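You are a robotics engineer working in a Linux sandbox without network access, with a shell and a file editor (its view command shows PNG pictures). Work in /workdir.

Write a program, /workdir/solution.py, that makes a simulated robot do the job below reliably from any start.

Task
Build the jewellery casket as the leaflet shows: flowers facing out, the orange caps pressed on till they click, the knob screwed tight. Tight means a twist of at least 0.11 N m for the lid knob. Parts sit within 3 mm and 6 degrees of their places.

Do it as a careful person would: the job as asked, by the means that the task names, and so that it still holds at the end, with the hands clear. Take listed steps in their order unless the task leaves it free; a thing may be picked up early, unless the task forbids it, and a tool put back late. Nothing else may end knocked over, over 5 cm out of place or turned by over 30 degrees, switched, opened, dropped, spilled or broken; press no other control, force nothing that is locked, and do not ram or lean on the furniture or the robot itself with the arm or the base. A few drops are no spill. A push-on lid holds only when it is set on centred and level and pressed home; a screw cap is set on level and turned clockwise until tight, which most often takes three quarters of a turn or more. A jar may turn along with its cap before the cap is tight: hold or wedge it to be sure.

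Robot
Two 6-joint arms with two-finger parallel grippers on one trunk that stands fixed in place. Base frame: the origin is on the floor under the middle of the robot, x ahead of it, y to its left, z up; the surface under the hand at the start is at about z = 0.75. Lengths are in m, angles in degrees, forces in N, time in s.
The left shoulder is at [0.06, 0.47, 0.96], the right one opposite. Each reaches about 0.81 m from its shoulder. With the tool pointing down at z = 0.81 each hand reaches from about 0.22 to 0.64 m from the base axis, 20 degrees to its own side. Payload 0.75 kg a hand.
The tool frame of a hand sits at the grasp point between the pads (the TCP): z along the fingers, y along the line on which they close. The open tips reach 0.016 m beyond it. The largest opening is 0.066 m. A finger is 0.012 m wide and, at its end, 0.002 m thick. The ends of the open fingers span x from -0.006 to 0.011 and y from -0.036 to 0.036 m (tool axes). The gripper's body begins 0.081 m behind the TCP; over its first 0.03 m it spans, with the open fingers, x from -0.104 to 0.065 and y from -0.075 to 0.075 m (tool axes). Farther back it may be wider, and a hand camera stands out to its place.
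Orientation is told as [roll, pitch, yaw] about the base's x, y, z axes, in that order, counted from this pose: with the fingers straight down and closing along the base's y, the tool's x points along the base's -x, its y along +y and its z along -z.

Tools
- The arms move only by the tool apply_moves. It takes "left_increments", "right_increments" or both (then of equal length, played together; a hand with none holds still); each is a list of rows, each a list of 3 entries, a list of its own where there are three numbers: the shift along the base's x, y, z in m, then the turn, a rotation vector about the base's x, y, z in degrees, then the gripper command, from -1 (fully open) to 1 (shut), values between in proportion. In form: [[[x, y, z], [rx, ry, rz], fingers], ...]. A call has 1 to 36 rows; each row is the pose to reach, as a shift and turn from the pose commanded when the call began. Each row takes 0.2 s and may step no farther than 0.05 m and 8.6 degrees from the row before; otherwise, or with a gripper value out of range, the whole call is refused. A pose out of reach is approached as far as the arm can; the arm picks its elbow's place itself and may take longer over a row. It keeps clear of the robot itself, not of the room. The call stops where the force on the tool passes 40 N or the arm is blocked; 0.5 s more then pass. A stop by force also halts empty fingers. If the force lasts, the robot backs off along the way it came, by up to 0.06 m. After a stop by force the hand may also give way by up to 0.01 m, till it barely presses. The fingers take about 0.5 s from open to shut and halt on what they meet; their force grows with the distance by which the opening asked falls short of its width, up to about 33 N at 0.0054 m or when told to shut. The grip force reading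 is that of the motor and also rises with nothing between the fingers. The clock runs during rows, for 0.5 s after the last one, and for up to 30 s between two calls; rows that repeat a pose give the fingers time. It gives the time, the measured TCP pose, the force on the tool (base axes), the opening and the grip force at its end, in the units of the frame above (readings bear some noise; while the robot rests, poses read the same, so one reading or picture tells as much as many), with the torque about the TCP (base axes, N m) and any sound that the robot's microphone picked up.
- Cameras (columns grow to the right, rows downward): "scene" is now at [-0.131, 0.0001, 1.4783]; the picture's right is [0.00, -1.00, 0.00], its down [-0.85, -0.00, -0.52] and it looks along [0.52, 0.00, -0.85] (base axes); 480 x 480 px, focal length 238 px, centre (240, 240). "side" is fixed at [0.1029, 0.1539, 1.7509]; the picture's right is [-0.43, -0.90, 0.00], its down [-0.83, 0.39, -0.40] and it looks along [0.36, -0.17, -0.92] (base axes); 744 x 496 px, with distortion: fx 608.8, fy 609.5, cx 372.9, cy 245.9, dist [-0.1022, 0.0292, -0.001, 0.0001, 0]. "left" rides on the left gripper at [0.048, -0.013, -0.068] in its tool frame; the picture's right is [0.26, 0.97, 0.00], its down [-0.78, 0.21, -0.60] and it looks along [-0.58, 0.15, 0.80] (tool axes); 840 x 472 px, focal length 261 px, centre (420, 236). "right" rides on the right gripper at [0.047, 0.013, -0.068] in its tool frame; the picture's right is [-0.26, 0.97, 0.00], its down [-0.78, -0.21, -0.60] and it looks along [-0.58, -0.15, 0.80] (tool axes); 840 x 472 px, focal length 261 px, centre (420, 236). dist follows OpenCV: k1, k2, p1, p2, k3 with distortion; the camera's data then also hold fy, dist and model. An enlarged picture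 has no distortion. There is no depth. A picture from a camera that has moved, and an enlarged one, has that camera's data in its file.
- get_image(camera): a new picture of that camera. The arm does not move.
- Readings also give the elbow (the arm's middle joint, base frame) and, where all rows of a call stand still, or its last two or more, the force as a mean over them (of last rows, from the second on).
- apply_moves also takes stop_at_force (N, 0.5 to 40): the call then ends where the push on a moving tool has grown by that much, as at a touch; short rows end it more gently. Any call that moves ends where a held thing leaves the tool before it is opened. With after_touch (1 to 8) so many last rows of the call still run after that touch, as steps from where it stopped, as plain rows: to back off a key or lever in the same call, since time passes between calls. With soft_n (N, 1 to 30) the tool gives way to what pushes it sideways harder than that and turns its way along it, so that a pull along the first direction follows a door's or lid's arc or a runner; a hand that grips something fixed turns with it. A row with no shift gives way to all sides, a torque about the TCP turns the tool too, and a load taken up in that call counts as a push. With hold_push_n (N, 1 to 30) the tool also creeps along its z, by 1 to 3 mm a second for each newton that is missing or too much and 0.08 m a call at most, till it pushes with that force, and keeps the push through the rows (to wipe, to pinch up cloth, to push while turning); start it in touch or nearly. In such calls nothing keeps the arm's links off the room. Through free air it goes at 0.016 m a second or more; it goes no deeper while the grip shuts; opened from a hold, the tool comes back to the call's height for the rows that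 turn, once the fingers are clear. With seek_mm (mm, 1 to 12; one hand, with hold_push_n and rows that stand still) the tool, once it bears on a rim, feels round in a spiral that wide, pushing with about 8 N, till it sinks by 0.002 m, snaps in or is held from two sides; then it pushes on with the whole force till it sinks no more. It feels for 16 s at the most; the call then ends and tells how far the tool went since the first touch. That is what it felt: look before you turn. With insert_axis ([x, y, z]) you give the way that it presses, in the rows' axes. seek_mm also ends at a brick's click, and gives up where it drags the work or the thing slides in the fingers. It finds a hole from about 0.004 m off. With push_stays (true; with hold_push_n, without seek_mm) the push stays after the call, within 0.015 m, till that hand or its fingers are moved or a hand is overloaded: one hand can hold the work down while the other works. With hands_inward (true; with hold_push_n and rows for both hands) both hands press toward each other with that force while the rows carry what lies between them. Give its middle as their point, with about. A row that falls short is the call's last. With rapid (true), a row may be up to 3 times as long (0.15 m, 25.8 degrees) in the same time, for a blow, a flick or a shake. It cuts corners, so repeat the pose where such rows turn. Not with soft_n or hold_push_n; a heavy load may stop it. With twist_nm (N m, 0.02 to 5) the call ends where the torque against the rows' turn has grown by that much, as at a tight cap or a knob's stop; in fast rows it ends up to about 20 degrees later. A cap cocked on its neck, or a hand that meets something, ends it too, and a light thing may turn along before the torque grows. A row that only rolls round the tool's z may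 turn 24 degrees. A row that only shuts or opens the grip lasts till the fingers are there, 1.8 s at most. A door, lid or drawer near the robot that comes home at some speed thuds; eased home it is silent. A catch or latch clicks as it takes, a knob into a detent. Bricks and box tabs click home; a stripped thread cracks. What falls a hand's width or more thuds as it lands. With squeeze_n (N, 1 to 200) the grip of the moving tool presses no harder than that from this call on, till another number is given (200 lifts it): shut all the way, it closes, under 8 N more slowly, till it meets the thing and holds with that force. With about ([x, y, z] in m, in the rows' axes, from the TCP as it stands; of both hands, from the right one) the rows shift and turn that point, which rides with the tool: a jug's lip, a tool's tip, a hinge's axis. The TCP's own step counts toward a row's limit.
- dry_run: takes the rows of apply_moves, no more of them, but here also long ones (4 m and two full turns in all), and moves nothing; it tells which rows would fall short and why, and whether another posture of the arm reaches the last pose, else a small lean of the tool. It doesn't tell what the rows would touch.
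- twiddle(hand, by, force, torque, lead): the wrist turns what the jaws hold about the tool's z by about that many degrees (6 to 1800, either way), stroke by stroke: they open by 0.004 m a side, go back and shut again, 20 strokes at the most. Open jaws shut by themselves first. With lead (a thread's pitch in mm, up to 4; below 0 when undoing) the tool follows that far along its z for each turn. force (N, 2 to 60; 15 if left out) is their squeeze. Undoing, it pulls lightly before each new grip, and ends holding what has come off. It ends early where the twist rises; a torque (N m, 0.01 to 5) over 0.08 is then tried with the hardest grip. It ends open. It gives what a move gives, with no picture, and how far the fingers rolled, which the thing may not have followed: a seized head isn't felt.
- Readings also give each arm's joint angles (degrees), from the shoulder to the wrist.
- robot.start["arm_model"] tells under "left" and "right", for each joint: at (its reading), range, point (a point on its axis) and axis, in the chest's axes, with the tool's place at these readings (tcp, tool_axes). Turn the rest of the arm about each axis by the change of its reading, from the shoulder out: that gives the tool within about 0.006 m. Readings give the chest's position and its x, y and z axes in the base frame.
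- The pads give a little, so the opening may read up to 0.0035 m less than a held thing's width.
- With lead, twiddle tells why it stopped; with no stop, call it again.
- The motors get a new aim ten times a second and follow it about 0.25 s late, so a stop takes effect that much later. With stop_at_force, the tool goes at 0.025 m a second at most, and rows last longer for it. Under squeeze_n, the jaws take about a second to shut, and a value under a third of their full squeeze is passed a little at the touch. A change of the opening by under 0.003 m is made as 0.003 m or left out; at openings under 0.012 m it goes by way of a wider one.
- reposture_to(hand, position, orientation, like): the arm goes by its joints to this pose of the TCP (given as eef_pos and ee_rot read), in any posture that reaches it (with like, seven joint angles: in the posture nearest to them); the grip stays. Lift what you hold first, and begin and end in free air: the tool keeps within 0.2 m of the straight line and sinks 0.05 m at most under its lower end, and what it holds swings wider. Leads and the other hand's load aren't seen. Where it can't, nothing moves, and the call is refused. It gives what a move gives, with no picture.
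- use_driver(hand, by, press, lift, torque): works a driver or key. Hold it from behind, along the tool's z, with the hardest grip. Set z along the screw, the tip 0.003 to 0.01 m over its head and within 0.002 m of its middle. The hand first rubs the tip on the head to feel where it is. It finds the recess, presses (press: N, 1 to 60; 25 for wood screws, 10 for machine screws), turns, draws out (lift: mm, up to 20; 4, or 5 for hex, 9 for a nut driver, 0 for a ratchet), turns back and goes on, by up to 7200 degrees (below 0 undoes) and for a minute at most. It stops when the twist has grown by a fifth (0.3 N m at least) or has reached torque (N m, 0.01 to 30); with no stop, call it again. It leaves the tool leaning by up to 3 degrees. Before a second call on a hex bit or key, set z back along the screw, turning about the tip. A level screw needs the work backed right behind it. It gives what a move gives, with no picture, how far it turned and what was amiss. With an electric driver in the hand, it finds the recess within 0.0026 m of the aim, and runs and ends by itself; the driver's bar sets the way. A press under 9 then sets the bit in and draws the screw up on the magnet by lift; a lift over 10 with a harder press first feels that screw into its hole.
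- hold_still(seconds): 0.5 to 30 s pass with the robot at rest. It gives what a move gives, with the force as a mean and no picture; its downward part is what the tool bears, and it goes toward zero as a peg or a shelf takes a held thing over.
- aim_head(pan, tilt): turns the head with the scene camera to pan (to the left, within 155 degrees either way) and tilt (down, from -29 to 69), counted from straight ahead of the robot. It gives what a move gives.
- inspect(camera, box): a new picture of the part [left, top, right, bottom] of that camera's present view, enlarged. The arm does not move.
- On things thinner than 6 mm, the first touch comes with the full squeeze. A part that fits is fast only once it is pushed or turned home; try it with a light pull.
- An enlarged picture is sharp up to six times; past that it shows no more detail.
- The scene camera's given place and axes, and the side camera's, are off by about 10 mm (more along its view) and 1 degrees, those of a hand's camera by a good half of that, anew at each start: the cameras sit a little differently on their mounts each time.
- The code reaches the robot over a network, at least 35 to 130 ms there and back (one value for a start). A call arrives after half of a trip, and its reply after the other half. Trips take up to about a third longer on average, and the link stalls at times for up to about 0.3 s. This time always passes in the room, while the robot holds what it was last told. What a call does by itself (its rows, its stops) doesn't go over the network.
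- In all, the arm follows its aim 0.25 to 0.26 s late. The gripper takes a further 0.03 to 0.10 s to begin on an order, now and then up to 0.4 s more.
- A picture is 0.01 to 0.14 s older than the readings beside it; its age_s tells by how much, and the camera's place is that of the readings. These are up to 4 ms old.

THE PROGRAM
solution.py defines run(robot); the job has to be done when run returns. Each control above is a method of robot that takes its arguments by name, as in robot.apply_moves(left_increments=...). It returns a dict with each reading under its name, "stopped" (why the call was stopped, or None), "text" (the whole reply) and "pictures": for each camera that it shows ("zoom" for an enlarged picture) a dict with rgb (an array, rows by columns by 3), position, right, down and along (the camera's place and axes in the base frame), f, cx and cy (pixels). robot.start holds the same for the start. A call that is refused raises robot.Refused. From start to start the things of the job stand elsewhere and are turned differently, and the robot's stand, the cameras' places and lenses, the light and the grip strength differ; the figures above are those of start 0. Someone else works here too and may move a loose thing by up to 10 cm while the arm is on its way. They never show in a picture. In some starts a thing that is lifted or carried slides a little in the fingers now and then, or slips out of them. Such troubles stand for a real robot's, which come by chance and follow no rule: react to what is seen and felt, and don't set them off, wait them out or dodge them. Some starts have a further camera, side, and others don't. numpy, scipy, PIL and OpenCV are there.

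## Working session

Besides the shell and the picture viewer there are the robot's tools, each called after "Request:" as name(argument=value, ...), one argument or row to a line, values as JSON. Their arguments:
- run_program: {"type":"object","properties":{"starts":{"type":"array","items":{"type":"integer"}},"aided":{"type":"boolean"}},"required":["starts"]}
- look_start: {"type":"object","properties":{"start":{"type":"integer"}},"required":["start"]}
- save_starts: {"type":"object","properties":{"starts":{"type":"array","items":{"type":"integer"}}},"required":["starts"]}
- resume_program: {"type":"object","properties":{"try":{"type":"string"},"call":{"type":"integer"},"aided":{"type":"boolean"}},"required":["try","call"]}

Start 0 reads:
clock: 0.0
left_eef_pos: [0.337, 0.1082, 0.9954]
left_ee_rot: [0.6, 0.5, -0.1]
left_ft_force: [-0.8, -0.6, 0.5]
left_moment: [-0.01, -0.03, -0.03]
left_finger_gap: 0.0659
left_grasp_force: 0.1
left_joint angles: [52.6, 20.2, 0.0, 74.8, 0.0, 85.9, 52.4]
left_elbow: [0.157, 0.3431, 1.2211]
right_eef_pos: [0.3835, -0.1659, 0.9738]
right_ee_rot: [-0.5, 0.5, 0.1]
right_ft_force: [1.1, -0.5, 0.7]
right_moment: [0.02, -0.02, -0.01]
right_finger_gap: 0.0659
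right_grasp_force: 0.0
right_joint angles: [43.2, 18.4, 0.0, 81.6, 0.0, 80.8, 43.1]
right_elbow: [0.17, -0.3662, 1.226]
chest position: [0.0001, 0.0, 0.9599]
chest axes: [[1.0, 0.0, 0.0], [0.0, 1.0, 0.0], [0.0, 0.0, 1.0]]
head pan, tilt: [0.1, 58.6]
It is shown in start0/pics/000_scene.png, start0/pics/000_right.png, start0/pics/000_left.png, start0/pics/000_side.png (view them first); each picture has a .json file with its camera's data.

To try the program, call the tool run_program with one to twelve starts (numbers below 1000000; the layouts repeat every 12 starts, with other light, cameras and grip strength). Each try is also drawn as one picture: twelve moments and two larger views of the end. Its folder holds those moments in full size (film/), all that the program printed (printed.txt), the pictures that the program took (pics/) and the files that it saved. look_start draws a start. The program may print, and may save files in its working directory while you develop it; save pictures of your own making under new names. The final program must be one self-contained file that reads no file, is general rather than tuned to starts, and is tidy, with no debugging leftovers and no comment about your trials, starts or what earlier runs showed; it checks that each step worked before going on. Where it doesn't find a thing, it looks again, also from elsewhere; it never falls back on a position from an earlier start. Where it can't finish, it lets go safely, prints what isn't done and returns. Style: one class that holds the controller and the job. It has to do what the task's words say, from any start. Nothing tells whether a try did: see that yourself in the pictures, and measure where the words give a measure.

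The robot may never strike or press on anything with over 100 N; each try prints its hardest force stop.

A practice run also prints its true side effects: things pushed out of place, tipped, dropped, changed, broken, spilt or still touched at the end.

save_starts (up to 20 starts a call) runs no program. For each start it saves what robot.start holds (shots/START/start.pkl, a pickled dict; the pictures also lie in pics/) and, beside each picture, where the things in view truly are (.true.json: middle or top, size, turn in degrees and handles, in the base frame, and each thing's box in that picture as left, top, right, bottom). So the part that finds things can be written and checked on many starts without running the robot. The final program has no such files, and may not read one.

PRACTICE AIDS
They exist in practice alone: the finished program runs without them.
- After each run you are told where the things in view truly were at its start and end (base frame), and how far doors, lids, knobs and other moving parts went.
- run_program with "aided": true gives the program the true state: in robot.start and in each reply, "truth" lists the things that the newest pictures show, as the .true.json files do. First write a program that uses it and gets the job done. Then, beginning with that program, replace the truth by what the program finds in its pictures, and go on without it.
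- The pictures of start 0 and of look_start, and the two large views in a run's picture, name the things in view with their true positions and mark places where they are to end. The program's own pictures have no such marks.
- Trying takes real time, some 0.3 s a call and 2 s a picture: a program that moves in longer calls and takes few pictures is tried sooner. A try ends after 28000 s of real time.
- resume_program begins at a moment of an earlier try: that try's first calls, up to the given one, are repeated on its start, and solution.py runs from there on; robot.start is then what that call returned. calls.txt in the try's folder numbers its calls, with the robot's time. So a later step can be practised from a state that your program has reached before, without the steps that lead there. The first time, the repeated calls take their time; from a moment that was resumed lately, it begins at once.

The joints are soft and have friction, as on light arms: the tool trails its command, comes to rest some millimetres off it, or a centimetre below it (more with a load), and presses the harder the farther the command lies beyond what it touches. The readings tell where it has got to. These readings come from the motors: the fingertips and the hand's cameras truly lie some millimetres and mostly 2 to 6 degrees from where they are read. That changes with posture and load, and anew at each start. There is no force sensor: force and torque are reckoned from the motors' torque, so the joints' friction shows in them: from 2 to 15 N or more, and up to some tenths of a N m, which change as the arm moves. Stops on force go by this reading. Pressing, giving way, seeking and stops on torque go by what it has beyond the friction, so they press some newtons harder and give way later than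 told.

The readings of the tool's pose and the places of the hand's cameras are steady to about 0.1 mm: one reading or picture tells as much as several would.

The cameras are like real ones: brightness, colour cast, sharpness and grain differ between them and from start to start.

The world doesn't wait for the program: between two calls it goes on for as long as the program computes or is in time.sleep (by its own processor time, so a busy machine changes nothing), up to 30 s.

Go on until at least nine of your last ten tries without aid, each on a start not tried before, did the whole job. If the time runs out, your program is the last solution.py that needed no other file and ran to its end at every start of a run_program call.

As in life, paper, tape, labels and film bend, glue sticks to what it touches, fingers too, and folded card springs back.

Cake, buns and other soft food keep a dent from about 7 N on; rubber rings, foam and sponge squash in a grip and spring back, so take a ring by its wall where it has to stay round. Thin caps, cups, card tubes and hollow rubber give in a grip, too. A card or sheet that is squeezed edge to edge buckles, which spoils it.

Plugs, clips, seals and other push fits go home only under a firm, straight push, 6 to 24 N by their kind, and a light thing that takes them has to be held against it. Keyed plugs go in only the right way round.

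```bash
cd /workdir; ls -laR . | head -50; nproc; free -g; python3 -V; python3 -c "import cv2, scipy, numpy; print(cv2.__version__, scipy.__version__, numpy.__version__)"
```

```text
.:
total 16
drwxr-xr-x  4 agent agent 4096 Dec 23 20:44 .
drwxr-xr-x 22 root  root  4096 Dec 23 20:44 ..
drwxr-xr-x  2 agent agent 4096 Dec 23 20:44 pics
drwxr-xr-x  3 agent agent 4096 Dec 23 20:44 start0

./pics:
total 8
drwxr-xr-x 2 agent agent 4096 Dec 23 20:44 .
drwxr-xr-x 4 agent agent 4096 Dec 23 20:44 ..

./start0:
total 12
drwxr-xr-x 3 agent agent 4096 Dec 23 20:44 .
drwxr-xr-x 4 agent agent 4096 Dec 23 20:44 ..
drwxr-xr-x 2 agent agent 4096 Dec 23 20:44 pics

./start0/pics:
total 2092
drwxr-xr-x 2 agent agent   4096 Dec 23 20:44 .
drwxr-xr-x 3 agent agent   4096 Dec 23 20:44 ..
-rw-r--r-- 1 agent agent    196 Jan  1  1970 000_left.json
-rw-r--r-- 1 agent agent 628348 Jan  1  1970 000_left.png
-rw-r--r-- 1 agent agent    198 Jan  1  1970 000_right.json
-rw-r--r-- 1 agent agent 609763 Jan  1  1970 000_right.png
-rw-r--r-- 1 agent agent    195 Jan  1  1970 000_scene.json
-rw-r--r-- 1 agent agent 356826 Jan  1  1970 000_scene.png
-rw-r--r-- 1 agent agent    277 Jan  1  1970 000_side.json
-rw-r--r-- 1 agent agent 515898 Jan  1  1970 000_side.png
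2
               total        used        free      shared  buff/cache   available
Mem:               3           0           3           0           0           3
Swap:              0           0           0
Python 3.13.15
4.12.0 1.16.1 2.3.5
```

View /workdir/start0/pics/000_scene.png

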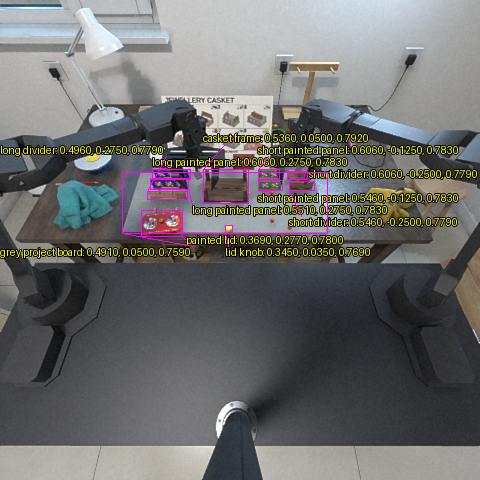

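View /workdir/start0/pics/000_side.png

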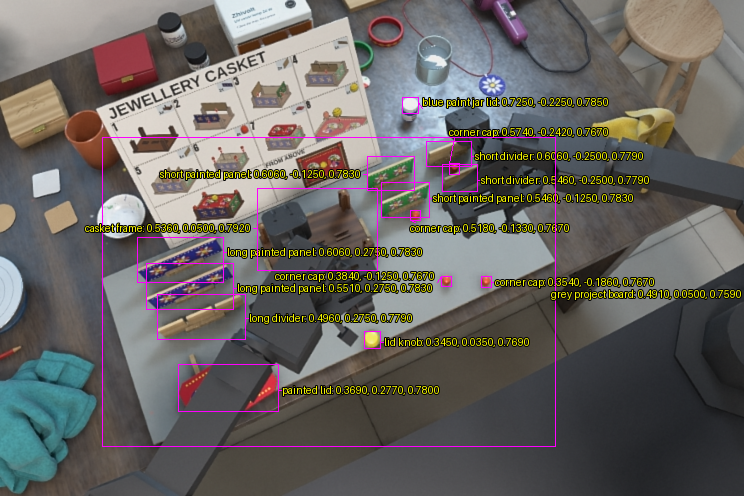

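View /workdir/start0/pics/000_left.png

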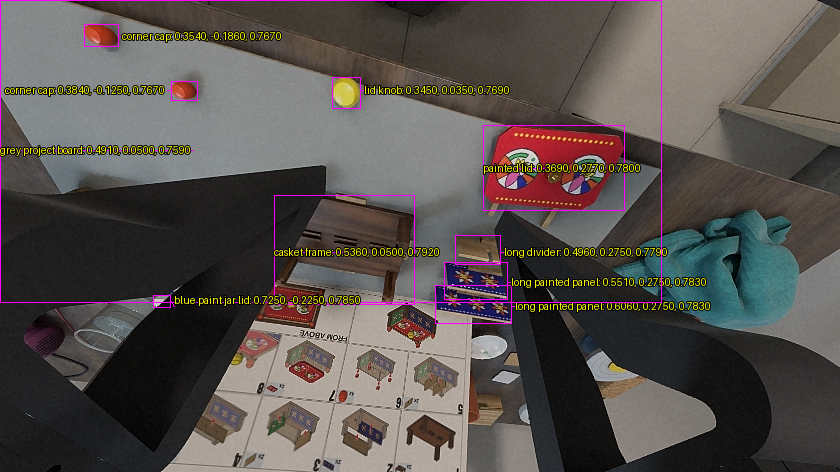

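View /workdir/start0/pics/000_right.png

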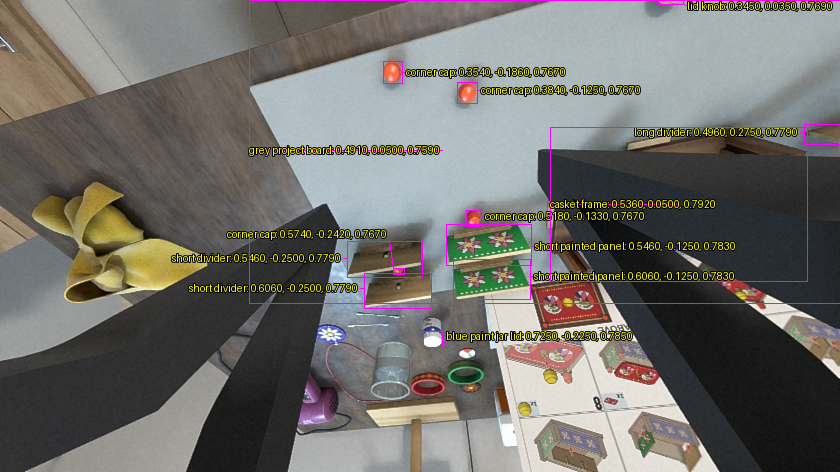

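Request:
save_starts(
  starts=[0,1,2,3,4,5,6,7,8,9,10,11],
)

```text
shots/0: start.pkl, pics/000_scene.true.json, pics/000_right.true.json, pics/000_left.true.json, pics/000_side.true.json
shots/1: start.pkl, pics/000_scene.true.json, pics/000_right.true.json, pics/000_left.true.json, pics/000_side.true.json
shots/2: start.pkl, pics/000_scene.true.json, pics/000_right.true.json, pics/000_left.true.json, pics/000_side.true.json
shots/3: start.pkl, pics/000_scene.true.json, pics/000_right.true.json, pics/000_left.true.json, pics/000_side.true.json
shots/4: start.pkl, pics/000_scene.true.json, pics/000_right.true.json, pics/000_left.true.json, pics/000_side.true.json
shots/5: start.pkl, pics/000_scene.true.json, pics/000_right.true.json, pics/000_left.true.json, pics/000_side.true.json
shots/6: start.pkl, pics/000_scene.true.json, pics/000_right.true.json, pics/000_left.true.json, pics/000_side.true.json
shots/7: start.pkl, pics/000_scene.true.json, pics/000_right.true.json, pics/000_left.true.json, pics/000_side.true.json
shots/8: start.pkl, pics/000_scene.true.json, pics/000_right.true.json, pics/000_left.true.json, pics/000_side.true.json
shots/9: start.pkl, pics/000_scene.true.json, pics/000_right.true.json, pics/000_left.true.json, pics/000_side.true.json
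shots/10: start.pkl, pics/000_scene.true.json, pics/000_right.true.json, pics/000_left.true.json, pics/000_side.true.json
shots/11: start.pkl, pics/000_scene.true.json, pics/000_right.true.json, pics/000_left.true.json, pics/000_side.true.json
```

```bash
cd /workdir; cat start0/pics/*.json; ls -R shots | head -40
```

```text
{"position": [0.2881, 0.095, 1.0633], "right": [-0.2541, 0.9671, 0.0128], "down": [0.7794, 0.197, 0.5948], "along": [0.5728, 0.1611, -0.8037], "f": 260.9, "cx": 420.0, "cy": 236.0, "age_s": 0.048}{"position": [0.3367, -0.1508, 1.0413], "right": [0.2543, 0.9671, -0.0101], "down": [0.7802, -0.199, 0.5932], "along": [0.5716, -0.1587, -0.805], "f": 260.9, "cx": 420.0, "cy": 236.0, "age_s": 0.03}{"position": [-0.131, 0.0001, 1.4783], "right": [0.0017, -1.0, 0.0], "down": [-0.8538, -0.0015, -0.5206], "along": [0.5206, 0.0009, -0.8538], "f": 237.6, "cx": 240.0, "cy": 240.0, "age_s": 0.049}{"position": [0.1029, 0.1539, 1.7509], "right": [-0.4273, -0.9041, 0.0], "down": [-0.8279, 0.3913, -0.4018], "along": [0.3633, -0.1717, -0.9157], "f": 608.8, "cx": 372.9, "cy": 245.9, "fy": 609.5, "dist": [-0.1022, 0.0292, -0.001, 0.0001, 0], "model": "radial", "age_s": 0.082}shots:
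0
1
10
11
2
3
4
5
6
7
8
9

shots/0:
pics
start.pkl

shots/0/pics:
000_left.json
000_left.png
000_left.true.json
000_right.json
000_right.png
000_right.true.json
000_scene.json
000_scene.png
000_scene.true.json
000_side.json
000_side.png
000_side.true.json

shots/1:
pics
start.pkl

shots/1/pics:
000_left.json
000_left.png
000_left.true.json
```

```bash
cd /workdir; python3 -c "
import pickle, json
s=pickle.load(open('shots/0/start.pkl','rb'))
for k,v in s.items():
    if k=='pictures':
        for c,p in v.items(): print(c,{a:(b if a!='rgb' else b.shape) for a,b in p.items()})
    else: print(k,':',v)
"; cat shots/0/pics/000_side.true.json
```

```text
stopped : None
text : clock: 0.0
left_eef_pos: [0.337, 0.1082, 0.9954]
left_ee_rot: [0.6, 0.5, -0.1]
left_ft_force: [-0.8, -0.6, 0.5]
left_moment: [-0.01, -0.03, -0.03]
left_finger_gap: 0.0659
left_grasp_force: 0.1
left_joint angles: [52.6, 20.2, 0.0, 74.8, 0.0, 85.9, 52.4]
left_elbow: [0.157, 0.3431, 1.2211]
right_eef_pos: [0.3835, -0.1659, 0.9738]
right_ee_rot: [-0.5, 0.5, 0.1]
right_ft_force: [1.1, -0.5, 0.7]
right_moment: [0.02, -0.02, -0.01]
right_finger_gap: 0.0659
right_grasp_force: 0.0
right_joint angles: [43.2, 18.4, 0.0, 81.6, 0.0, 80.8, 43.1]
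right_elbow: [0.17, -0.3662, 1.226]
chest position: [0.0001, 0.0, 0.9599]
chest axes: [[1.0, 0.0, 0.0], [0.0, 1.0, 0.0], [0.0, 0.0, 1.0]]
head pan, tilt: [0.1, 58.6]
clock : 0.0
left_eef_pos : [0.337, 0.1082, 0.9954]
left_ee_rot : [0.6, 0.5, -0.1]
left_ft_force : [-0.8, -0.6, 0.5]
left_moment : [-0.01, -0.03, -0.03]
left_finger_gap : 0.0659
left_grasp_force : 0.1
left_joint angles : [52.6, 20.2, 0.0, 74.8, 0.0, 85.9, 52.4]
left_elbow : [0.157, 0.3431, 1.2211]
right_eef_pos : [0.3835, -0.1659, 0.9738]
right_ee_rot : [-0.5, 0.5, 0.1]
right_ft_force : [1.1, -0.5, 0.7]
right_moment : [0.02, -0.02, -0.01]
right_finger_gap : 0.0659
right_grasp_force : 0.0
right_joint angles : [43.2, 18.4, 0.0, 81.6, 0.0, 80.8, 43.1]
right_elbow : [0.17, -0.3662, 1.226]
chest position : [0.0001, 0.0, 0.9599]
chest axes : [[1.0, 0.0, 0.0], [0.0, 1.0, 0.0], [0.0, 0.0, 1.0]]
head pan, tilt : [0.1, 58.6]
scene {'position': array([-1.3100e-01,  1.0000e-04,  1.4783e+00]), 'right': array([ 0.0017, -1.    ,  0.    ]), 'down': array([-0.8538, -0.0015, -0.5206]), 'along': array([ 0.5206,  0.0009, -0.8538]), 'f': 237.6, 'cx': 240.0, 'cy': 240.0, 'age_s': 0.049, 'rgb': (480, 480, 3)}
right {'position': array([ 0.3367, -0.1508,  1.0413]), 'right': array([ 0.2543,  0.9671, -0.0101]), 'down': array([ 0.7802, -0.199 ,  0.5932]), 'along': array([ 0.5716, -0.1587, -0.805 ]), 'f': 260.9, 'cx': 420.0, 'cy': 236.0, 'age_s': 0.03, 'rgb': (472, 840, 3)}
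left {'position': array([0.2881, 0.095 , 1.0633]), 'right': array([-0.2541,  0.9671,  0.0128]), 'down': array([0.7794, 0.197 , 0.5948]), 'along': array([ 0.5728,  0.1611, -0.8037]), 'f': 260.9, 'cx': 420.0, 'cy': 236.0, 'age_s': 0.048, 'rgb': (472, 840, 3)}
side {'position': array([0.1029, 0.1539, 1.7509]), 'right': array([-0.4273, -0.9041,  0.    ]), 'down': array([-0.8279,  0.3913, -0.4018]), 'along': array([ 0.3633, -0.1717, -0.9157]), 'f': 608.8, 'cx': 372.9, 'cy': 245.9, 'fy': 609.5, 'dist': array([-1.022e-01,  2.920e-02, -1.000e-03,  1.000e-04,  0.000e+00]), 'model': 'radial', 'age_s': 0.082, 'rgb': (496, 744, 3)}
arm_model : {'left': {'at': [52.57, 20.17, 0.0, 74.78, 0.01, 85.87, 52.43], 'range': [[-175.0, 175.0], [-104.0, 70.0], [0.0, 0.0], [2.0, 178.0], [-175.0, 175.0], [-105.0, 126.0], [-175.0, 175.0]], 'point': [[0.06, 0.47, -0.048], [0.06, 0.47, 0.0], [0.06, 0.47, 0.0], [0.1568, 0.3434, 0.2611], [0.2779, 0.1852, 0.2438], [0.3385, 0.1061, 0.2352], [0.3376, 0.1073, 0.1304]], 'axis': [[0.0, 0.0, -1.0], [0.7941, 0.6077, 0.0], [0.0, 0.0, 0.0], [0.7941, 0.6077, 0.0], [-0.6055, 0.7912, 0.0863], [0.7941, 0.6078, -0.0002], [0.0089, -0.0113, 0.9999]], 'slides': [False, False, False, False, False, False, False], 'tcp': [0.3368, 0.1083, 0.0354], 'tool_axes': [[-1.0, 0.0016, 0.0081], [0.0017, 0.9999, 0.0112], [-0.0081, 0.0113, -0.9999]]}, 'right': {'at': [43.22, 18.41, 0.0, 81.62, 0.01, 80.76, 43.06], 'range': [[-175.0, 175.0], [-104.0, 70.0], [0.0, 0.0], [2.0, 178.0], [-175.0, 175.0], [-105.0, 126.0], [-175.0, 175.0]], 'point': [[0.06, -0.47, -0.048], [0.06, -0.47, 0.0], [0.06, -0.47, 0.0], [0.1702, -0.3664, 0.2659], [0.3137, -0.2316, 0.231], [0.3855, -0.1642, 0.2136], [0.3844, -0.1651, 0.1089]], 'axis': [[0.0, 0.0, 1.0], [-0.6848, 0.7288, 0.0], [0.0, 0.0, 0.0], [-0.6848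, 0.7288, 0.0], [0.7176, 0.6743, -0.1741], [-0.6847, 0.7288, 0.0002], [-0.0102, -0.0092, -0.9999]], 'slides': [False, False, False, False, False, False, False], 'tcp': [0.3835, -0.166, 0.0139], 'tool_axes': [[-1.0, -0.0019, 0.0094], [-0.002, 1.0, -0.0092], [-0.0094, -0.0092, -0.9999]]}}
{"time_s": 0.0, "things": [{"name": "long painted panel", "centre": [0.606, 0.275, 0.783], "size": [0.141, 0.005, 0.051], "yaw": -90.0, "tilt": 0, "foot_top_z": [0.758, 0.809], "box": [137, 237, 223, 282]}, {"name": "long painted panel", "centre": [0.551, 0.275, 0.783], "size": [0.141, 0.005, 0.051], "yaw": -90.0, "tilt": 0, "foot_top_z": [0.758, 0.809], "box": [146, 263, 233, 309]}, {"name": "short painted panel", "centre": [0.606, -0.125, 0.783], "size": [0.091, 0.005, 0.051], "yaw": -90.0, "tilt": 0, "foot_top_z": [0.758, 0.809], "box": [367, 156, 414, 190]}, {"name": "short painted panel", "centre": [0.546, -0.125, 0.783], "size": [0.091, 0.005, 0.051], "yaw": -90.0, "tilt": 0, "foot_top_z": [0.758, 0.809], "box": [381, 182, 429, 217]}, {"name": "long divider", "centre": [0.496, 0.275, 0.779], "size": [0.143, 0.005, 0.042], "yaw": -90.0, "tilt": 0, "foot_top_z": [0.758, 0.8], "box": [157, 294, 245, 339]}, {"name": "short divider", "centre": [0.606, -0.25, 0.779], "size": [0.093, 0.005, 0.042], "yaw": -90.0, "tilt": 0, "foot_top_z": [0.758, 0.8], "box": [426, 141, 471, 166]}, {"name": "short divider", "centre": [0.546, -0.25, 0.779], "size": [0.093, 0.005, 0.042], "yaw": -90.0, "tilt": 0, "foot_top_z": [0.758, 0.8], "box": [442, 164, 477, 191]}, {"name": "painted lid", "centre": [0.369, 0.277, 0.78], "size": [0.143, 0.093, 0.025], "yaw": 99.0, "tilt": 0, "foot_top_z": [0.768, 0.793], "box": [178, 364, 278, 411]}, {"name": "corner cap", "centre": [0.518, -0.133, 0.767], "size": [0.016,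 0.016, 0.018], "yaw": 121.0, "tilt": 0, "foot_top_z": [0.758, 0.776], "box": [410, 210, 420, 220]}, {"name": "corner cap", "centre": [0.354, -0.186, 0.767], "size": [0.016, 0.016, 0.018], "yaw": -172.0, "tilt": 0, "foot_top_z": [0.758, 0.776], "box": [481, 276, 491, 287]}, {"name": "corner cap", "centre": [0.384, -0.125, 0.767], "size": [0.016, 0.016, 0.018], "yaw": 76.0, "tilt": 0, "foot_top_z": [0.758, 0.776], "box": [441, 276, 451, 286]}, {"name": "corner cap", "centre": [0.574, -0.242, 0.767], "size": [0.016, 0.016, 0.018], "yaw": 154.0, "tilt": 0, "foot_top_z": [0.758, 0.776], "box": [449, 163, 459, 174]}, {"name": "lid knob", "centre": [0.345, 0.035, 0.769], "size": [0.026, 0.026, 0.022], "yaw": -127.0, "tilt": 0, "foot_top_z": [0.758, 0.78], "box": [364, 331, 380, 348]}, {"name": "grey project board", "centre": [0.491, 0.05, 0.759], "size": [0.74, 0.31, 0.018], "yaw": -90.0, "tilt": 0, "foot_top_z": [0.75, 0.768], "box": [102, 137, 555, 446]}, {"name": "casket frame", "centre": [0.536, 0.05, 0.792], "size": [0.174, 0.124, 0.069], "yaw": -90.0, "tilt": 0, "foot_top_z": [0.758, 0.827], "box": [257, 188, 377, 270]}, {"name": "blue paint jar lid", "centre": [0.725, -0.225, 0.785], "size": [0.03, 0.03, 0.01], "yaw": -80.0, "tilt": 0, "foot_top_z": [0.78, 0.79], "box": [402, 97, 418, 113]}]}
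```

View /workdir/shots/0/pics/000_side.png

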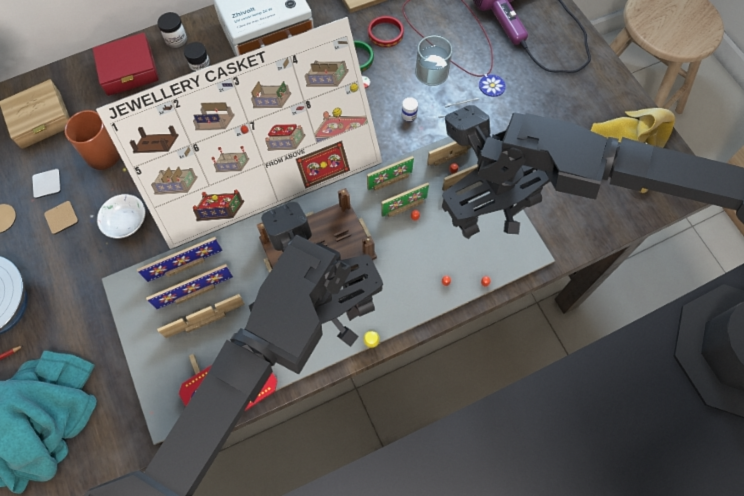

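```bash
cd /workdir; python3 -c "
import pickle, json, glob
import numpy as np
from PIL import Image
for i in range(12):
    s=pickle.load(open(f'shots/{i}/start.pkl','rb'))
    print('---',i, s['left_eef_pos'], s['right_eef_pos'], s['head pan, tilt'], s['chest position'], s['pictures']['scene']['position'], s['pictures']['scene']['f'], s['pictures']['left']['f'], s['pictures']['right']['f'], s['pictures']['side']['position'] if 'side' in s['pictures'] else None)
    th={}
    for f in glob.glob(f'shots/{i}/pics/*.true.json'):
        for t in json.load(open(f))['things']:
            th[(t['name'],tuple(t['centre']))]=t
    for k in sorted(th):
        t=th[k]; print('  ',t['name'],t['centre'],t['size'],t['yaw'],t['tilt'],t['foot_top_z'], {a:b for a,b in t.items() if a not in ('name','centre','size','yaw','tilt','foot_top_z','box')})
ims=[Image.open(f'shots/{i}/pics/000_scene.png').crop((90,70,390,290)).resize((600,440),Image.LANCZOS) for i in range(12)]
W=Image.new('RGB',(1800,1760))
for i,im in enumerate(ims): W.paste(im,((i%3)*600,(i//3)*440))
W.save('/tmp/all.png')
"
```

```text
--- 0 [0.337, 0.1082, 0.9954] [0.3835, -0.1659, 0.9738] [0.1, 58.6] [0.0001, 0.0, 0.9599] [-1.3100e-01  1.0000e-04  1.4783e+00] 237.6 260.9 260.9 [0.1029 0.1539 1.7509]
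   blue paint jar lid [0.725, -0.225, 0.785] [0.03, 0.03, 0.01] -80.0 0 [0.78, 0.79] {}
   casket frame [0.536, 0.05, 0.792] [0.174, 0.124, 0.069] -90.0 0 [0.758, 0.827] {}
   corner cap [0.354, -0.186, 0.767] [0.016, 0.016, 0.018] -172.0 0 [0.758, 0.776] {}
   corner cap [0.384, -0.125, 0.767] [0.016, 0.016, 0.018] 76.0 0 [0.758, 0.776] {}
   corner cap [0.518, -0.133, 0.767] [0.016, 0.016, 0.018] 121.0 0 [0.758, 0.776] {}
   corner cap [0.574, -0.242, 0.767] [0.016, 0.016, 0.018] 154.0 0 [0.758, 0.776] {}
   grey project board [0.491, 0.05, 0.759] [0.74, 0.31, 0.018] -90.0 0 [0.75, 0.768] {}
   lid knob [0.345, 0.035, 0.769] [0.026, 0.026, 0.022] -127.0 0 [0.758, 0.78] {}
   long divider [0.496, 0.275, 0.779] [0.143, 0.005, 0.042] -90.0 0 [0.758, 0.8] {}
   long painted panel [0.551, 0.275, 0.783] [0.141, 0.005, 0.051] -90.0 0 [0.758, 0.809] {}
   long painted panel [0.606, 0.275, 0.783] [0.141, 0.005, 0.051] -90.0 0 [0.758, 0.809] {}
   painted lid [0.369, 0.277, 0.78] [0.143, 0.093, 0.025] 99.0 0 [0.768, 0.793] {}
   short divider [0.546, -0.25, 0.779] [0.093, 0.005, 0.042] -90.0 0 [0.758, 0.8] {}
   short divider [0.606, -0.25, 0.779] [0.093, 0.005, 0.042] -90.0 0 [0.758, 0.8] {}
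   short painted panel [0.546, -0.125, 0.783] [0.091, 0.005, 0.051] -90.0 0 [0.758, 0.809] {}
   short painted panel [0.606, -0.125, 0.783] [0.091, 0.005, 0.051] -90.0 0 [0.758, 0.809] {}
--- 1 [0.2713, 0.1041, 1.087] [0.3151, -0.1625, 1.0424] [13.3, 41.9] [0.0, -0.0, 0.9599] [-0.1146  0.0218  1.5034] 248.3 260.9 260.9 [ 0.233  -0.0053  1.7605]
   casket frame [0.536, 0.1, 0.792] [0.174, 0.124, 0.069] -90.0 0 [0.758, 0.827] {}
   corner cap [0.388, -0.211, 0.767] [0.016, 0.016, 0.018] 82.0 0 [0.758, 0.776] {}
   corner cap [0.504, -0.032, 0.767] [0.016, 0.016, 0.018] 142.0 0 [0.758, 0.776] {}
   corner cap [0.516, -0.075, 0.767] [0.016, 0.016, 0.018] -130.0 0 [0.758, 0.776] {}
   corner cap [0.571, -0.215, 0.767] [0.016, 0.016, 0.018] -11.0 0 [0.758, 0.776] {}
   grey project board [0.491, 0.1, 0.759] [0.74, 0.31, 0.018] -90.0 0 [0.75, 0.768] {}
   lid knob [0.454, -0.047, 0.769] [0.026, 0.026, 0.022] 17.0 0 [0.758, 0.78] {}
   long divider [0.496, 0.325, 0.779] [0.143, 0.005, 0.042] -90.0 0 [0.758, 0.8] {}
   long painted panel [0.551, 0.325, 0.783] [0.141, 0.005, 0.051] -90.0 0 [0.758, 0.809] {}
   long painted panel [0.606, 0.325, 0.783] [0.141, 0.005, 0.051] -90.0 0 [0.758, 0.809] {}
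   painted lid [0.386, 0.397, 0.778] [0.143, 0.093, 0.025] -135.0 6 [0.757, 0.798] {}
   short divider [0.546, -0.2, 0.779] [0.093, 0.005, 0.042] -90.0 0 [0.758, 0.8] {}
   short divider [0.606, -0.2, 0.779] [0.093, 0.005, 0.042] -90.0 0 [0.758, 0.8] {}
   short painted panel [0.546, -0.075, 0.783] [0.091, 0.005, 0.051] -90.0 0 [0.758, 0.809] {}
   short painted panel [0.606, -0.075, 0.783] [0.091, 0.005, 0.051] -90.0 0 [0.758, 0.809] {}
--- 2 [0.343, 0.0875, 0.9733] [0.2637, -0.1203, 1.0749] [10.0, 48.2] [-0.0001, -0.0, 0.96] [-0.1196  0.0154  1.4933] 204.9 260.9 260.9 [0.1187 0.1747 1.7895]
   casket frame [0.486, 0.1, 0.792] [0.174, 0.124, 0.069] -90.0 0 [0.758, 0.827] {}
   casket leaflet [0.69, 0.13, 0.874] [0.42, 0.183, 0.248] -90.0 0 [0.75, 0.998] {}
   corner cap [0.355, -0.177, 0.767] [0.016, 0.016, 0.018] 37.0 0 [0.758, 0.776] {}
   corner cap [0.358, -0.119, 0.767] [0.016, 0.016, 0.018] -81.0 0 [0.758, 0.776] {}
   corner cap [0.387, -0.055, 0.767] [0.016, 0.016, 0.018] -131.0 0 [0.758, 0.776] {}
   corner cap [0.422, -0.04, 0.767] [0.016, 0.016, 0.018] -117.0 0 [0.758, 0.776] {}
   grey project board [0.441, 0.1, 0.759] [0.74, 0.31, 0.018] -90.0 0 [0.75, 0.768] {}
   lid knob [0.639, -0.245, 0.761] [0.026, 0.026, 0.022] -28.0 180 [0.75, 0.772] {}
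   long divider [0.446, 0.325, 0.779] [0.143, 0.005, 0.042] -90.0 0 [0.758, 0.8] {}
   long painted panel [0.501, 0.325, 0.783] [0.141, 0.005, 0.051] -90.0 0 [0.758, 0.809] {}
   long painted panel [0.556, 0.325, 0.783] [0.141, 0.005, 0.051] -90.0 0 [0.758, 0.809] {}
   painted lid [0.356, 0.325, 0.78] [0.143, 0.093, 0.025] -90.0 0 [0.768, 0.793] {}
   short divider [0.496, -0.2, 0.779] [0.093, 0.005, 0.042] -90.0 0 [0.758, 0.8] {}
   short divider [0.556, -0.2, 0.779] [0.093, 0.005, 0.042] -90.0 0 [0.758, 0.8] {}
   short painted panel [0.496, -0.075, 0.783] [0.091, 0.005, 0.051] -90.0 0 [0.758, 0.809] {}
   short painted panel [0.556, -0.075, 0.783] [0.091, 0.005, 0.051] -90.0 0 [0.758, 0.809] {}
--- 3 [0.3407, 0.2428, 1.0642] [0.3524, -0.0247, 0.972] [13.5, 57.0] [-0.0002, 0.0002, 0.9601] [-0.131   0.0183  1.4805] 216.3 260.9 260.9 [0.0887 0.4163 1.7548]
   blue paint jar lid [0.625, -0.075, 0.785] [0.03, 0.03, 0.01] -80.0 0 [0.78, 0.79] {}
   casket frame [0.436, 0.2, 0.792] [0.174, 0.124, 0.069] -90.0 0 [0.758, 0.827] {}
   corner cap [0.239, 0.081, 0.767] [0.016, 0.016, 0.018] 180.0 0 [0.758, 0.776] {}
   corner cap [0.298, -0.088, 0.767] [0.016, 0.016, 0.018] -16.0 0 [0.758, 0.776] {}
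   corner cap [0.413, 0.019, 0.767] [0.016, 0.016, 0.018] 142.0 0 [0.758, 0.776] {}
   corner cap [0.518, -0.168, 0.767] [0.016, 0.016, 0.018] -7.0 0 [0.758, 0.776] {}
   grey project board [0.391, 0.2, 0.759] [0.74, 0.31, 0.018] -90.0 0 [0.75, 0.768] {}
   lid knob [0.238, 0.165, 0.769] [0.026, 0.026, 0.022] 132.0 0 [0.758, 0.78] {}
   long divider [0.396, 0.425, 0.779] [0.143, 0.005, 0.042] -90.0 0 [0.758, 0.8] {}
   long painted panel [0.451, 0.425, 0.783] [0.141, 0.005, 0.051] -90.0 0 [0.758, 0.809] {}
   long painted panel [0.506, 0.425, 0.783] [0.141, 0.005, 0.051] -90.0 0 [0.758, 0.809] {}
   painted lid [0.277, 0.371, 0.779] [0.143, 0.093, 0.025] -84.0 7 [0.758, 0.801] {}
   short divider [0.446, -0.1, 0.779] [0.093, 0.005, 0.042] -90.0 0 [0.758, 0.8] {}
   short divider [0.506, -0.1, 0.779] [0.093, 0.005, 0.042] -90.0 0 [0.758, 0.8] {}
   short painted panel [0.446, 0.025, 0.783] [0.091, 0.005, 0.051] -90.0 0 [0.758, 0.809] {}
   short painted panel [0.506, 0.025, 0.783] [0.091, 0.005, 0.051] -90.0 0 [0.758, 0.809] {}
--- 4 [0.351, 0.0462, 0.9948] [0.3467, -0.2343, 1.0606] [5.3, 45.2] [-0.0, -0.0, 0.96] [-0.1156  0.0085  1.4981] 205.5 260.9 260.9 [0.0705 0.2238 1.7904]
   casket frame [0.436, 0.0, 0.792] [0.174, 0.124, 0.069] -90.0 0 [0.758, 0.827] {}
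   casket leaflet [0.64, 0.03, 0.874] [0.42, 0.183, 0.248] -90.0 0 [0.75, 0.998] {}
   corner cap [0.243, -0.021, 0.767] [0.016, 0.016, 0.018] 126.0 0 [0.758, 0.776] {}
   corner cap [0.273, -0.156, 0.767] [0.016, 0.016, 0.018] 124.0 0 [0.758, 0.776] {}
   corner cap [0.304, -0.323, 0.767] [0.016, 0.016, 0.018] -41.0 0 [0.758, 0.776] {}
   corner cap [0.395, -0.137, 0.767] [0.016, 0.016, 0.018] -64.0 0 [0.758, 0.776] {}
   grey project board [0.391, 0.0, 0.759] [0.74, 0.31, 0.018] -90.0 0 [0.75, 0.768] {}
   lid knob [0.266, -0.213, 0.769] [0.026, 0.026, 0.022] -77.0 0 [0.758, 0.78] {}
   long divider [0.396, 0.225, 0.779] [0.143, 0.005, 0.042] -90.0 0 [0.758, 0.8] {}
   long painted panel [0.451, 0.225, 0.783] [0.141, 0.005, 0.051] -90.0 0 [0.758, 0.809] {}
   long painted panel [0.506, 0.225, 0.783] [0.141, 0.005, 0.051] -90.0 0 [0.758, 0.809] {}
   painted lid [0.321, 0.303, 0.777] [0.143, 0.093, 0.025] -81.0 6 [0.757, 0.797] {}
   short divider [0.446, -0.3, 0.779] [0.093, 0.005, 0.042] -90.0 0 [0.758, 0.8] {}
   short divider [0.506, -0.3, 0.779] [0.093, 0.005, 0.042] -90.0 0 [0.758, 0.8] {}
   short painted panel [0.446, -0.175, 0.783] [0.091, 0.005, 0.051] -90.0 0 [0.758, 0.809] {}
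   short painted panel [0.506, -0.175, 0.783] [0.091, 0.005, 0.051] -90.0 0 [0.758, 0.809] {}
--- 5 [0.2777, 0.0842, 1.0565] [0.2633, -0.1218, 1.0851] [1.5, 55.4] [-0.0, 0.0, 0.9598] [-0.1268  0.0022  1.4827] 189.0 260.9 260.9 [ 0.3398 -0.0896  2.1042]
   casket frame [0.436, 0.1, 0.792] [0.174, 0.124, 0.069] -90.0 0 [0.758, 0.827] {}
   casket leaflet [0.64, 0.13, 0.874] [0.42, 0.183, 0.248] -90.0 0 [0.75, 0.998] {}
   corner cap [0.301, -0.224, 0.767] [0.016, 0.016, 0.018] 123.0 0 [0.758, 0.776] {}
   corner cap [0.334, 0.013, 0.767] [0.016, 0.016, 0.018] -95.0 0 [0.758, 0.776] {}
   corner cap [0.357, -0.025, 0.767] [0.016, 0.016, 0.018] 34.0 0 [0.758, 0.776] {}
   corner cap [0.398, -0.124, 0.767] [0.016, 0.016, 0.018] 71.0 0 [0.758, 0.776] {}
   grey project board [0.391, 0.1, 0.759] [0.74, 0.31, 0.018] -90.0 0 [0.75, 0.768] {}
   lid knob [0.348, -0.088, 0.769] [0.026, 0.026, 0.022] -174.0 0 [0.758, 0.78] {}
   long divider [0.396, 0.325, 0.779] [0.143, 0.005, 0.042] -90.0 0 [0.758, 0.8] {}
   long painted panel [0.451, 0.325, 0.783] [0.141, 0.005, 0.051] -90.0 0 [0.758, 0.809] {}
   long painted panel [0.506, 0.325, 0.783] [0.141, 0.005, 0.051] -90.0 0 [0.758, 0.809] {}
   painted lid [0.308, 0.304, 0.78] [0.143, 0.093, 0.025] -105.0 0 [0.768, 0.793] {}
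   short divider [0.446, -0.2, 0.779] [0.093, 0.005, 0.042] -90.0 0 [0.758, 0.8] {}
   short divider [0.506, -0.2, 0.779] [0.093, 0.005, 0.042] -90.0 0 [0.758, 0.8] {}
   short painted panel [0.446, -0.075, 0.783] [0.091, 0.005, 0.051] -90.0 0 [0.758, 0.809] {}
   short painted panel [0.506, -0.075, 0.783] [0.091, 0.005, 0.051] -90.0 0 [0.758, 0.809] {}
--- 6 [0.3417, 0.0938, 1.0336] [0.4348, -0.2705, 1.0007] [9.3, 57.8] [-0.0, 0.0, 0.9599] [-0.1309  0.0125  1.4794] 194.7 260.9 260.9 [0.84   0.1549 1.637 ]
   casket frame [0.486, 0.1, 0.792] [0.174, 0.124, 0.069] -90.0 0 [0.758, 0.827] {}
   corner cap [0.316, -0.077, 0.767] [0.016, 0.016, 0.018] -110.0 0 [0.758, 0.776] {}
   corner cap [0.344, -0.229, 0.767] [0.016, 0.016, 0.018] -11.0 0 [0.758, 0.776] {}
   corner cap [0.39, -0.2, 0.767] [0.016, 0.016, 0.018] 174.0 0 [0.758, 0.776] {}
   corner cap [0.454, -0.06, 0.767] [0.016, 0.016, 0.018] 103.0 0 [0.758, 0.776] {}
   cotton bud [0.635, -0.26, 0.752] [0.074, 0.005, 0.005] 70.0 0 [0.75, 0.755] {}
   grey project board [0.441, 0.1, 0.759] [0.74, 0.31, 0.018] -90.0 0 [0.75, 0.768] {}
   lid knob [0.465, -0.221, 0.769] [0.026, 0.026, 0.022] -20.0 0 [0.758, 0.78] {}
   long divider [0.446, 0.325, 0.779] [0.143, 0.005, 0.042] -90.0 0 [0.758, 0.8] {}
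   long painted panel [0.501, 0.325, 0.783] [0.141, 0.005, 0.051] -90.0 0 [0.758, 0.809] {}
   long painted panel [0.556, 0.325, 0.783] [0.141, 0.005, 0.051] -90.0 0 [0.758, 0.809] {}
   painted lid [0.371, 0.367, 0.78] [0.143, 0.093, 0.025] 93.0 0 [0.768, 0.793] {}
   short divider [0.496, -0.2, 0.779] [0.093, 0.005, 0.042] -90.0 0 [0.758, 0.8] {}
   short divider [0.556, -0.2, 0.779] [0.093, 0.005, 0.042] -90.0 0 [0.758, 0.8] {}
   short painted panel [0.496, -0.075, 0.783] [0.091, 0.005, 0.051] -90.0 0 [0.758, 0.809] {}
   short painted panel [0.556, -0.075, 0.783] [0.091, 0.005, 0.051] -90.0 0 [0.758, 0.809] {}
--- 7 [0.3162, 0.1597, 1.0717] [0.3383, -0.1039, 1.0444] [15.7, 49.1] [-0.0001, 0.0001, 0.96] [-0.1226  0.0238  1.4919] 226.4 260.9 260.9 [0.0885 0.2573 1.7127]
   blue paint jar lid [0.625, -0.125, 0.785] [0.03, 0.03, 0.01] -80.0 0 [0.78, 0.79] {}
   casket frame [0.436, 0.15, 0.792] [0.174, 0.124, 0.069] -90.0 0 [0.758, 0.827] {}
   corner cap [0.324, -0.182, 0.767] [0.016, 0.016, 0.018] -95.0 0 [0.758, 0.776] {}
   corner cap [0.326, 0.06, 0.767] [0.016, 0.016, 0.018] 23.0 0 [0.758, 0.776] {}
   corner cap [0.395, -0.2, 0.767] [0.016, 0.016, 0.018] -118.0 0 [0.758, 0.776] {}
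   corner cap [0.414, -0.053, 0.767] [0.016, 0.016, 0.018] 73.0 0 [0.758, 0.776] {}
   grey project board [0.391, 0.15, 0.759] [0.74, 0.31, 0.018] -90.0 0 [0.75, 0.768] {}
   lid knob [0.289, 0.021, 0.769] [0.026, 0.026, 0.022] -177.0 0 [0.758, 0.78] {}
   long divider [0.396, 0.375, 0.779] [0.143, 0.005, 0.042] -90.0 0 [0.758, 0.8] {}
   long painted panel [0.451, 0.375, 0.783] [0.141, 0.005, 0.051] -90.0 0 [0.758, 0.809] {}
   long painted panel [0.506, 0.375, 0.783] [0.141, 0.005, 0.051] -90.0 0 [0.758, 0.809] {}
   painted lid [0.289, 0.354, 0.78] [0.143, 0.093, 0.025] -56.0 0 [0.768, 0.793] {}
   short divider [0.446, -0.15, 0.779] [0.093, 0.005, 0.042] -90.0 0 [0.758, 0.8] {}
   short divider [0.506, -0.15, 0.779] [0.093, 0.005, 0.042] -90.0 0 [0.758, 0.8] {}
   short painted panel [0.446, -0.025, 0.783] [0.091, 0.005, 0.051] -90.0 0 [0.758, 0.809] {}
   short painted panel [0.506, -0.025, 0.783] [0.091, 0.005, 0.051] -90.0 0 [0.758, 0.809] {}
--- 8 [0.3471, 0.0701, 0.9735] [0.3578, -0.2168, 1.0532] [-1.1, 63.4] [0.0, 0.0, 0.9601] [-1.3760e-01 -1.3000e-03  1.4722e+00] 215.4 260.9 260.9 [0.1799 0.0643 1.7636]
   casket frame [0.486, 0.05, 0.792] [0.174, 0.124, 0.069] -90.0 0 [0.758, 0.827] {}
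   casket leaflet [0.69, 0.08, 0.874] [0.42, 0.183, 0.248] -90.0 0 [0.75, 0.998] {}
   corner cap [0.318, -0.238, 0.767] [0.016, 0.016, 0.018] 137.0 0 [0.758, 0.776] {}
   corner cap [0.377, -0.197, 0.767] [0.016, 0.016, 0.018] -111.0 0 [0.758, 0.776] {}
   corner cap [0.378, -0.109, 0.767] [0.016, 0.016, 0.018] 100.0 0 [0.758, 0.776] {}
   corner cap [0.415, -0.119, 0.767] [0.016, 0.016, 0.018] -65.0 0 [0.758, 0.776] {}
   grey project board [0.441, 0.05, 0.759] [0.74, 0.31, 0.018] -90.0 0 [0.75, 0.768] {}
   lid knob [0.414, -0.302, 0.769] [0.026, 0.026, 0.022] 140.0 0 [0.758, 0.78] {}
   long divider [0.446, 0.275, 0.779] [0.143, 0.005, 0.042] -90.0 0 [0.758, 0.8] {}
   long painted panel [0.501, 0.275, 0.783] [0.141, 0.005, 0.051] -90.0 0 [0.758, 0.809] {}
   long painted panel [0.556, 0.275, 0.783] [0.141, 0.005, 0.051] -90.0 0 [0.758, 0.809] {}
   painted lid [0.324, 0.227, 0.78] [0.143, 0.093, 0.025] -101.0 8 [0.757, 0.803] {}
   short divider [0.496, -0.25, 0.779] [0.093, 0.005, 0.042] -90.0 0 [0.758, 0.8] {}
   short divider [0.556, -0.25, 0.779] [0.093, 0.005, 0.042] -90.0 0 [0.758, 0.8] {}
   short painted panel [0.496, -0.125, 0.783] [0.091, 0.005, 0.051] -90.0 0 [0.758, 0.809] {}
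   short painted panel [0.556, -0.125, 0.783] [0.091, 0.005, 0.051] -90.0 0 [0.758, 0.809] {}
--- 9 [0.3483, 0.0663, 1.0311] [0.3771, -0.2663, 1.009] [0.4, 44.3] [-0.0001, -0.0, 0.96] [-1.1430e-01  7.0000e-04  1.4996e+00] 243.7 260.9 260.9 [0.1822 0.0248 1.7639]
   casket frame [0.536, 0.0, 0.792] [0.174, 0.124, 0.069] -90.0 0 [0.758, 0.827] {}
   corner cap [0.35, -0.167, 0.767] [0.016, 0.016, 0.018] -118.0 0 [0.758, 0.776] {}
   corner cap [0.415, -0.402, 0.759] [0.016, 0.016, 0.018] -93.0 152 [0.747, 0.771] {}
   corner cap [0.492, -0.345, 0.767] [0.016, 0.016, 0.018] -94.0 0 [0.758, 0.776] {}
   corner cap [0.665, -0.251, 0.758] [0.016, 0.016, 0.018] -80.0 90 [0.747, 0.769] {}
   cotton bud [0.685, -0.36, 0.752] [0.074, 0.005, 0.005] 70.0 0 [0.75, 0.755] {}
   grey project board [0.491, 0.0, 0.759] [0.74, 0.31, 0.018] -90.0 0 [0.75, 0.768] {}
   lid knob [0.359, -0.121, 0.769] [0.026, 0.026, 0.022] 90.0 0 [0.758, 0.78] {}
   long divider [0.496, 0.225, 0.779] [0.143, 0.005, 0.042] -90.0 0 [0.758, 0.8] {}
   long painted panel [0.551, 0.225, 0.783] [0.141, 0.005, 0.051] -90.0 0 [0.758, 0.809] {}
   long painted panel [0.606, 0.225, 0.783] [0.141, 0.005, 0.051] -90.0 0 [0.758, 0.809] {}
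   painted lid [0.398, 0.302, 0.777] [0.143, 0.093, 0.025] -167.0 6 [0.758, 0.796] {}
   short divider [0.546, -0.3, 0.779] [0.093, 0.005, 0.042] -90.0 0 [0.758, 0.8] {}
   short divider [0.606, -0.3, 0.779] [0.093, 0.005, 0.042] -90.0 0 [0.758, 0.8] {}
   short painted panel [0.546, -0.175, 0.783] [0.091, 0.005, 0.051] -90.0 0 [0.758, 0.809] {}
   short painted panel [0.606, -0.175, 0.783] [0.091, 0.005, 0.051] -90.0 0 [0.758, 0.809] {}
--- 10 [0.3188, 0.1535, 1.0351] [0.3382, -0.1054, 0.9742] [11.9, 57.7] [-0.0, 0.0002, 0.9602] [-0.1313  0.016   1.4795] 216.5 260.9 260.9 [0.1011 0.3336 1.7566]
   blue paint jar lid [0.625, -0.125, 0.785] [0.03, 0.03, 0.01] -80.0 0 [0.78, 0.79] {}
   casket frame [0.436, 0.15, 0.792] [0.174, 0.124, 0.069] -90.0 0 [0.758, 0.827] {}
   corner cap [0.287, -0.108, 0.767] [0.016, 0.016, 0.018] 124.0 0 [0.758, 0.776] {}
   corner cap [0.289, 0.052, 0.767] [0.016, 0.016, 0.018] -167.0 0 [0.758, 0.776] {}
   corner cap [0.329, -0.098, 0.767] [0.016, 0.016, 0.018] -16.0 0 [0.758, 0.776] {}
   corner cap [0.418, 0.016, 0.767] [0.016, 0.016, 0.018] -24.0 0 [0.758, 0.776] {}
   grey project board [0.391, 0.15, 0.759] [0.74, 0.31, 0.018] -90.0 0 [0.75, 0.768] {}
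   lid knob [0.348, -0.199, 0.769] [0.026, 0.026, 0.022] -122.0 0 [0.758, 0.78] {}
   long divider [0.396, 0.375, 0.779] [0.143, 0.005, 0.042] -90.0 0 [0.758, 0.8] {}
   long painted panel [0.451, 0.375, 0.783] [0.141, 0.005, 0.051] -90.0 0 [0.758, 0.809] {}
   long painted panel [0.506, 0.375, 0.783] [0.141, 0.005, 0.051] -90.0 0 [0.758, 0.809] {}
   painted lid [0.288, 0.468, 0.77] [0.143, 0.093, 0.025] -176.0 0 [0.758, 0.783] {}
   short divider [0.446, -0.15, 0.779] [0.093, 0.005, 0.042] -90.0 0 [0.758, 0.8] {}
   short divider [0.506, -0.15, 0.779] [0.093, 0.005, 0.042] -90.0 0 [0.758, 0.8] {}
   short painted panel [0.446, -0.025, 0.783] [0.091, 0.005, 0.051] -90.0 0 [0.758, 0.809] {}
   short painted panel [0.506, -0.025, 0.783] [0.091, 0.005, 0.051] -90.0 0 [0.758, 0.809] {}
--- 11 [0.3529, 0.029, 0.9727] [0.3574, -0.3002, 1.1013] [-5.7, 41.0] [-0.0, -0.0, 0.96] [-0.1118 -0.0096  1.505 ] 189.4 260.9 260.9 [0.187  0.2027 1.7492]
   casket frame [0.486, 0.0, 0.792] [0.174, 0.124, 0.069] -90.0 0 [0.758, 0.827] {}
   casket leaflet [0.69, 0.03, 0.874] [0.42, 0.183, 0.248] -90.0 0 [0.75, 0.998] {}
   corner cap [0.314, -0.162, 0.767] [0.016, 0.016, 0.018] 140.0 0 [0.758, 0.776] {}
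   corner cap [0.349, -0.168, 0.767] [0.016, 0.016, 0.018] -47.0 0 [0.758, 0.776] {}
   corner cap [0.464, -0.279, 0.767] [0.016, 0.016, 0.018] 175.0 0 [0.758, 0.776] {}
   corner cap [0.525, -0.369, 0.767] [0.016, 0.016, 0.018] 35.0 0 [0.758, 0.776] {}
   grey project board [0.441, 0.0, 0.759] [0.74, 0.31, 0.018] -90.0 0 [0.75, 0.768] {}
   lid knob [0.378, -0.294, 0.769] [0.026, 0.026, 0.022] 75.0 0 [0.758, 0.78] {}
   long divider [0.446, 0.225, 0.779] [0.143, 0.005, 0.042] -90.0 0 [0.758, 0.8] {}
   long painted panel [0.501, 0.225, 0.783] [0.141, 0.005, 0.051] -90.0 0 [0.758, 0.809] {}
   long painted panel [0.556, 0.225, 0.783] [0.141, 0.005, 0.051] -90.0 0 [0.758, 0.809] {}
   painted lid [0.367, 0.186, 0.78] [0.143, 0.093, 0.025] 87.0 0 [0.768, 0.793] {}
   short divider [0.496, -0.3, 0.779] [0.093, 0.005, 0.042] -90.0 0 [0.758, 0.8] {}
   short divider [0.556, -0.3, 0.779] [0.093, 0.005, 0.042] -90.0 0 [0.758, 0.8] {}
   short painted panel [0.496, -0.175, 0.783] [0.091, 0.005, 0.051] -90.0 0 [0.758, 0.809] {}
   short painted panel [0.556, -0.175, 0.783] [0.091, 0.005, 0.051] -90.0 0 [0.758, 0.809] {}
```

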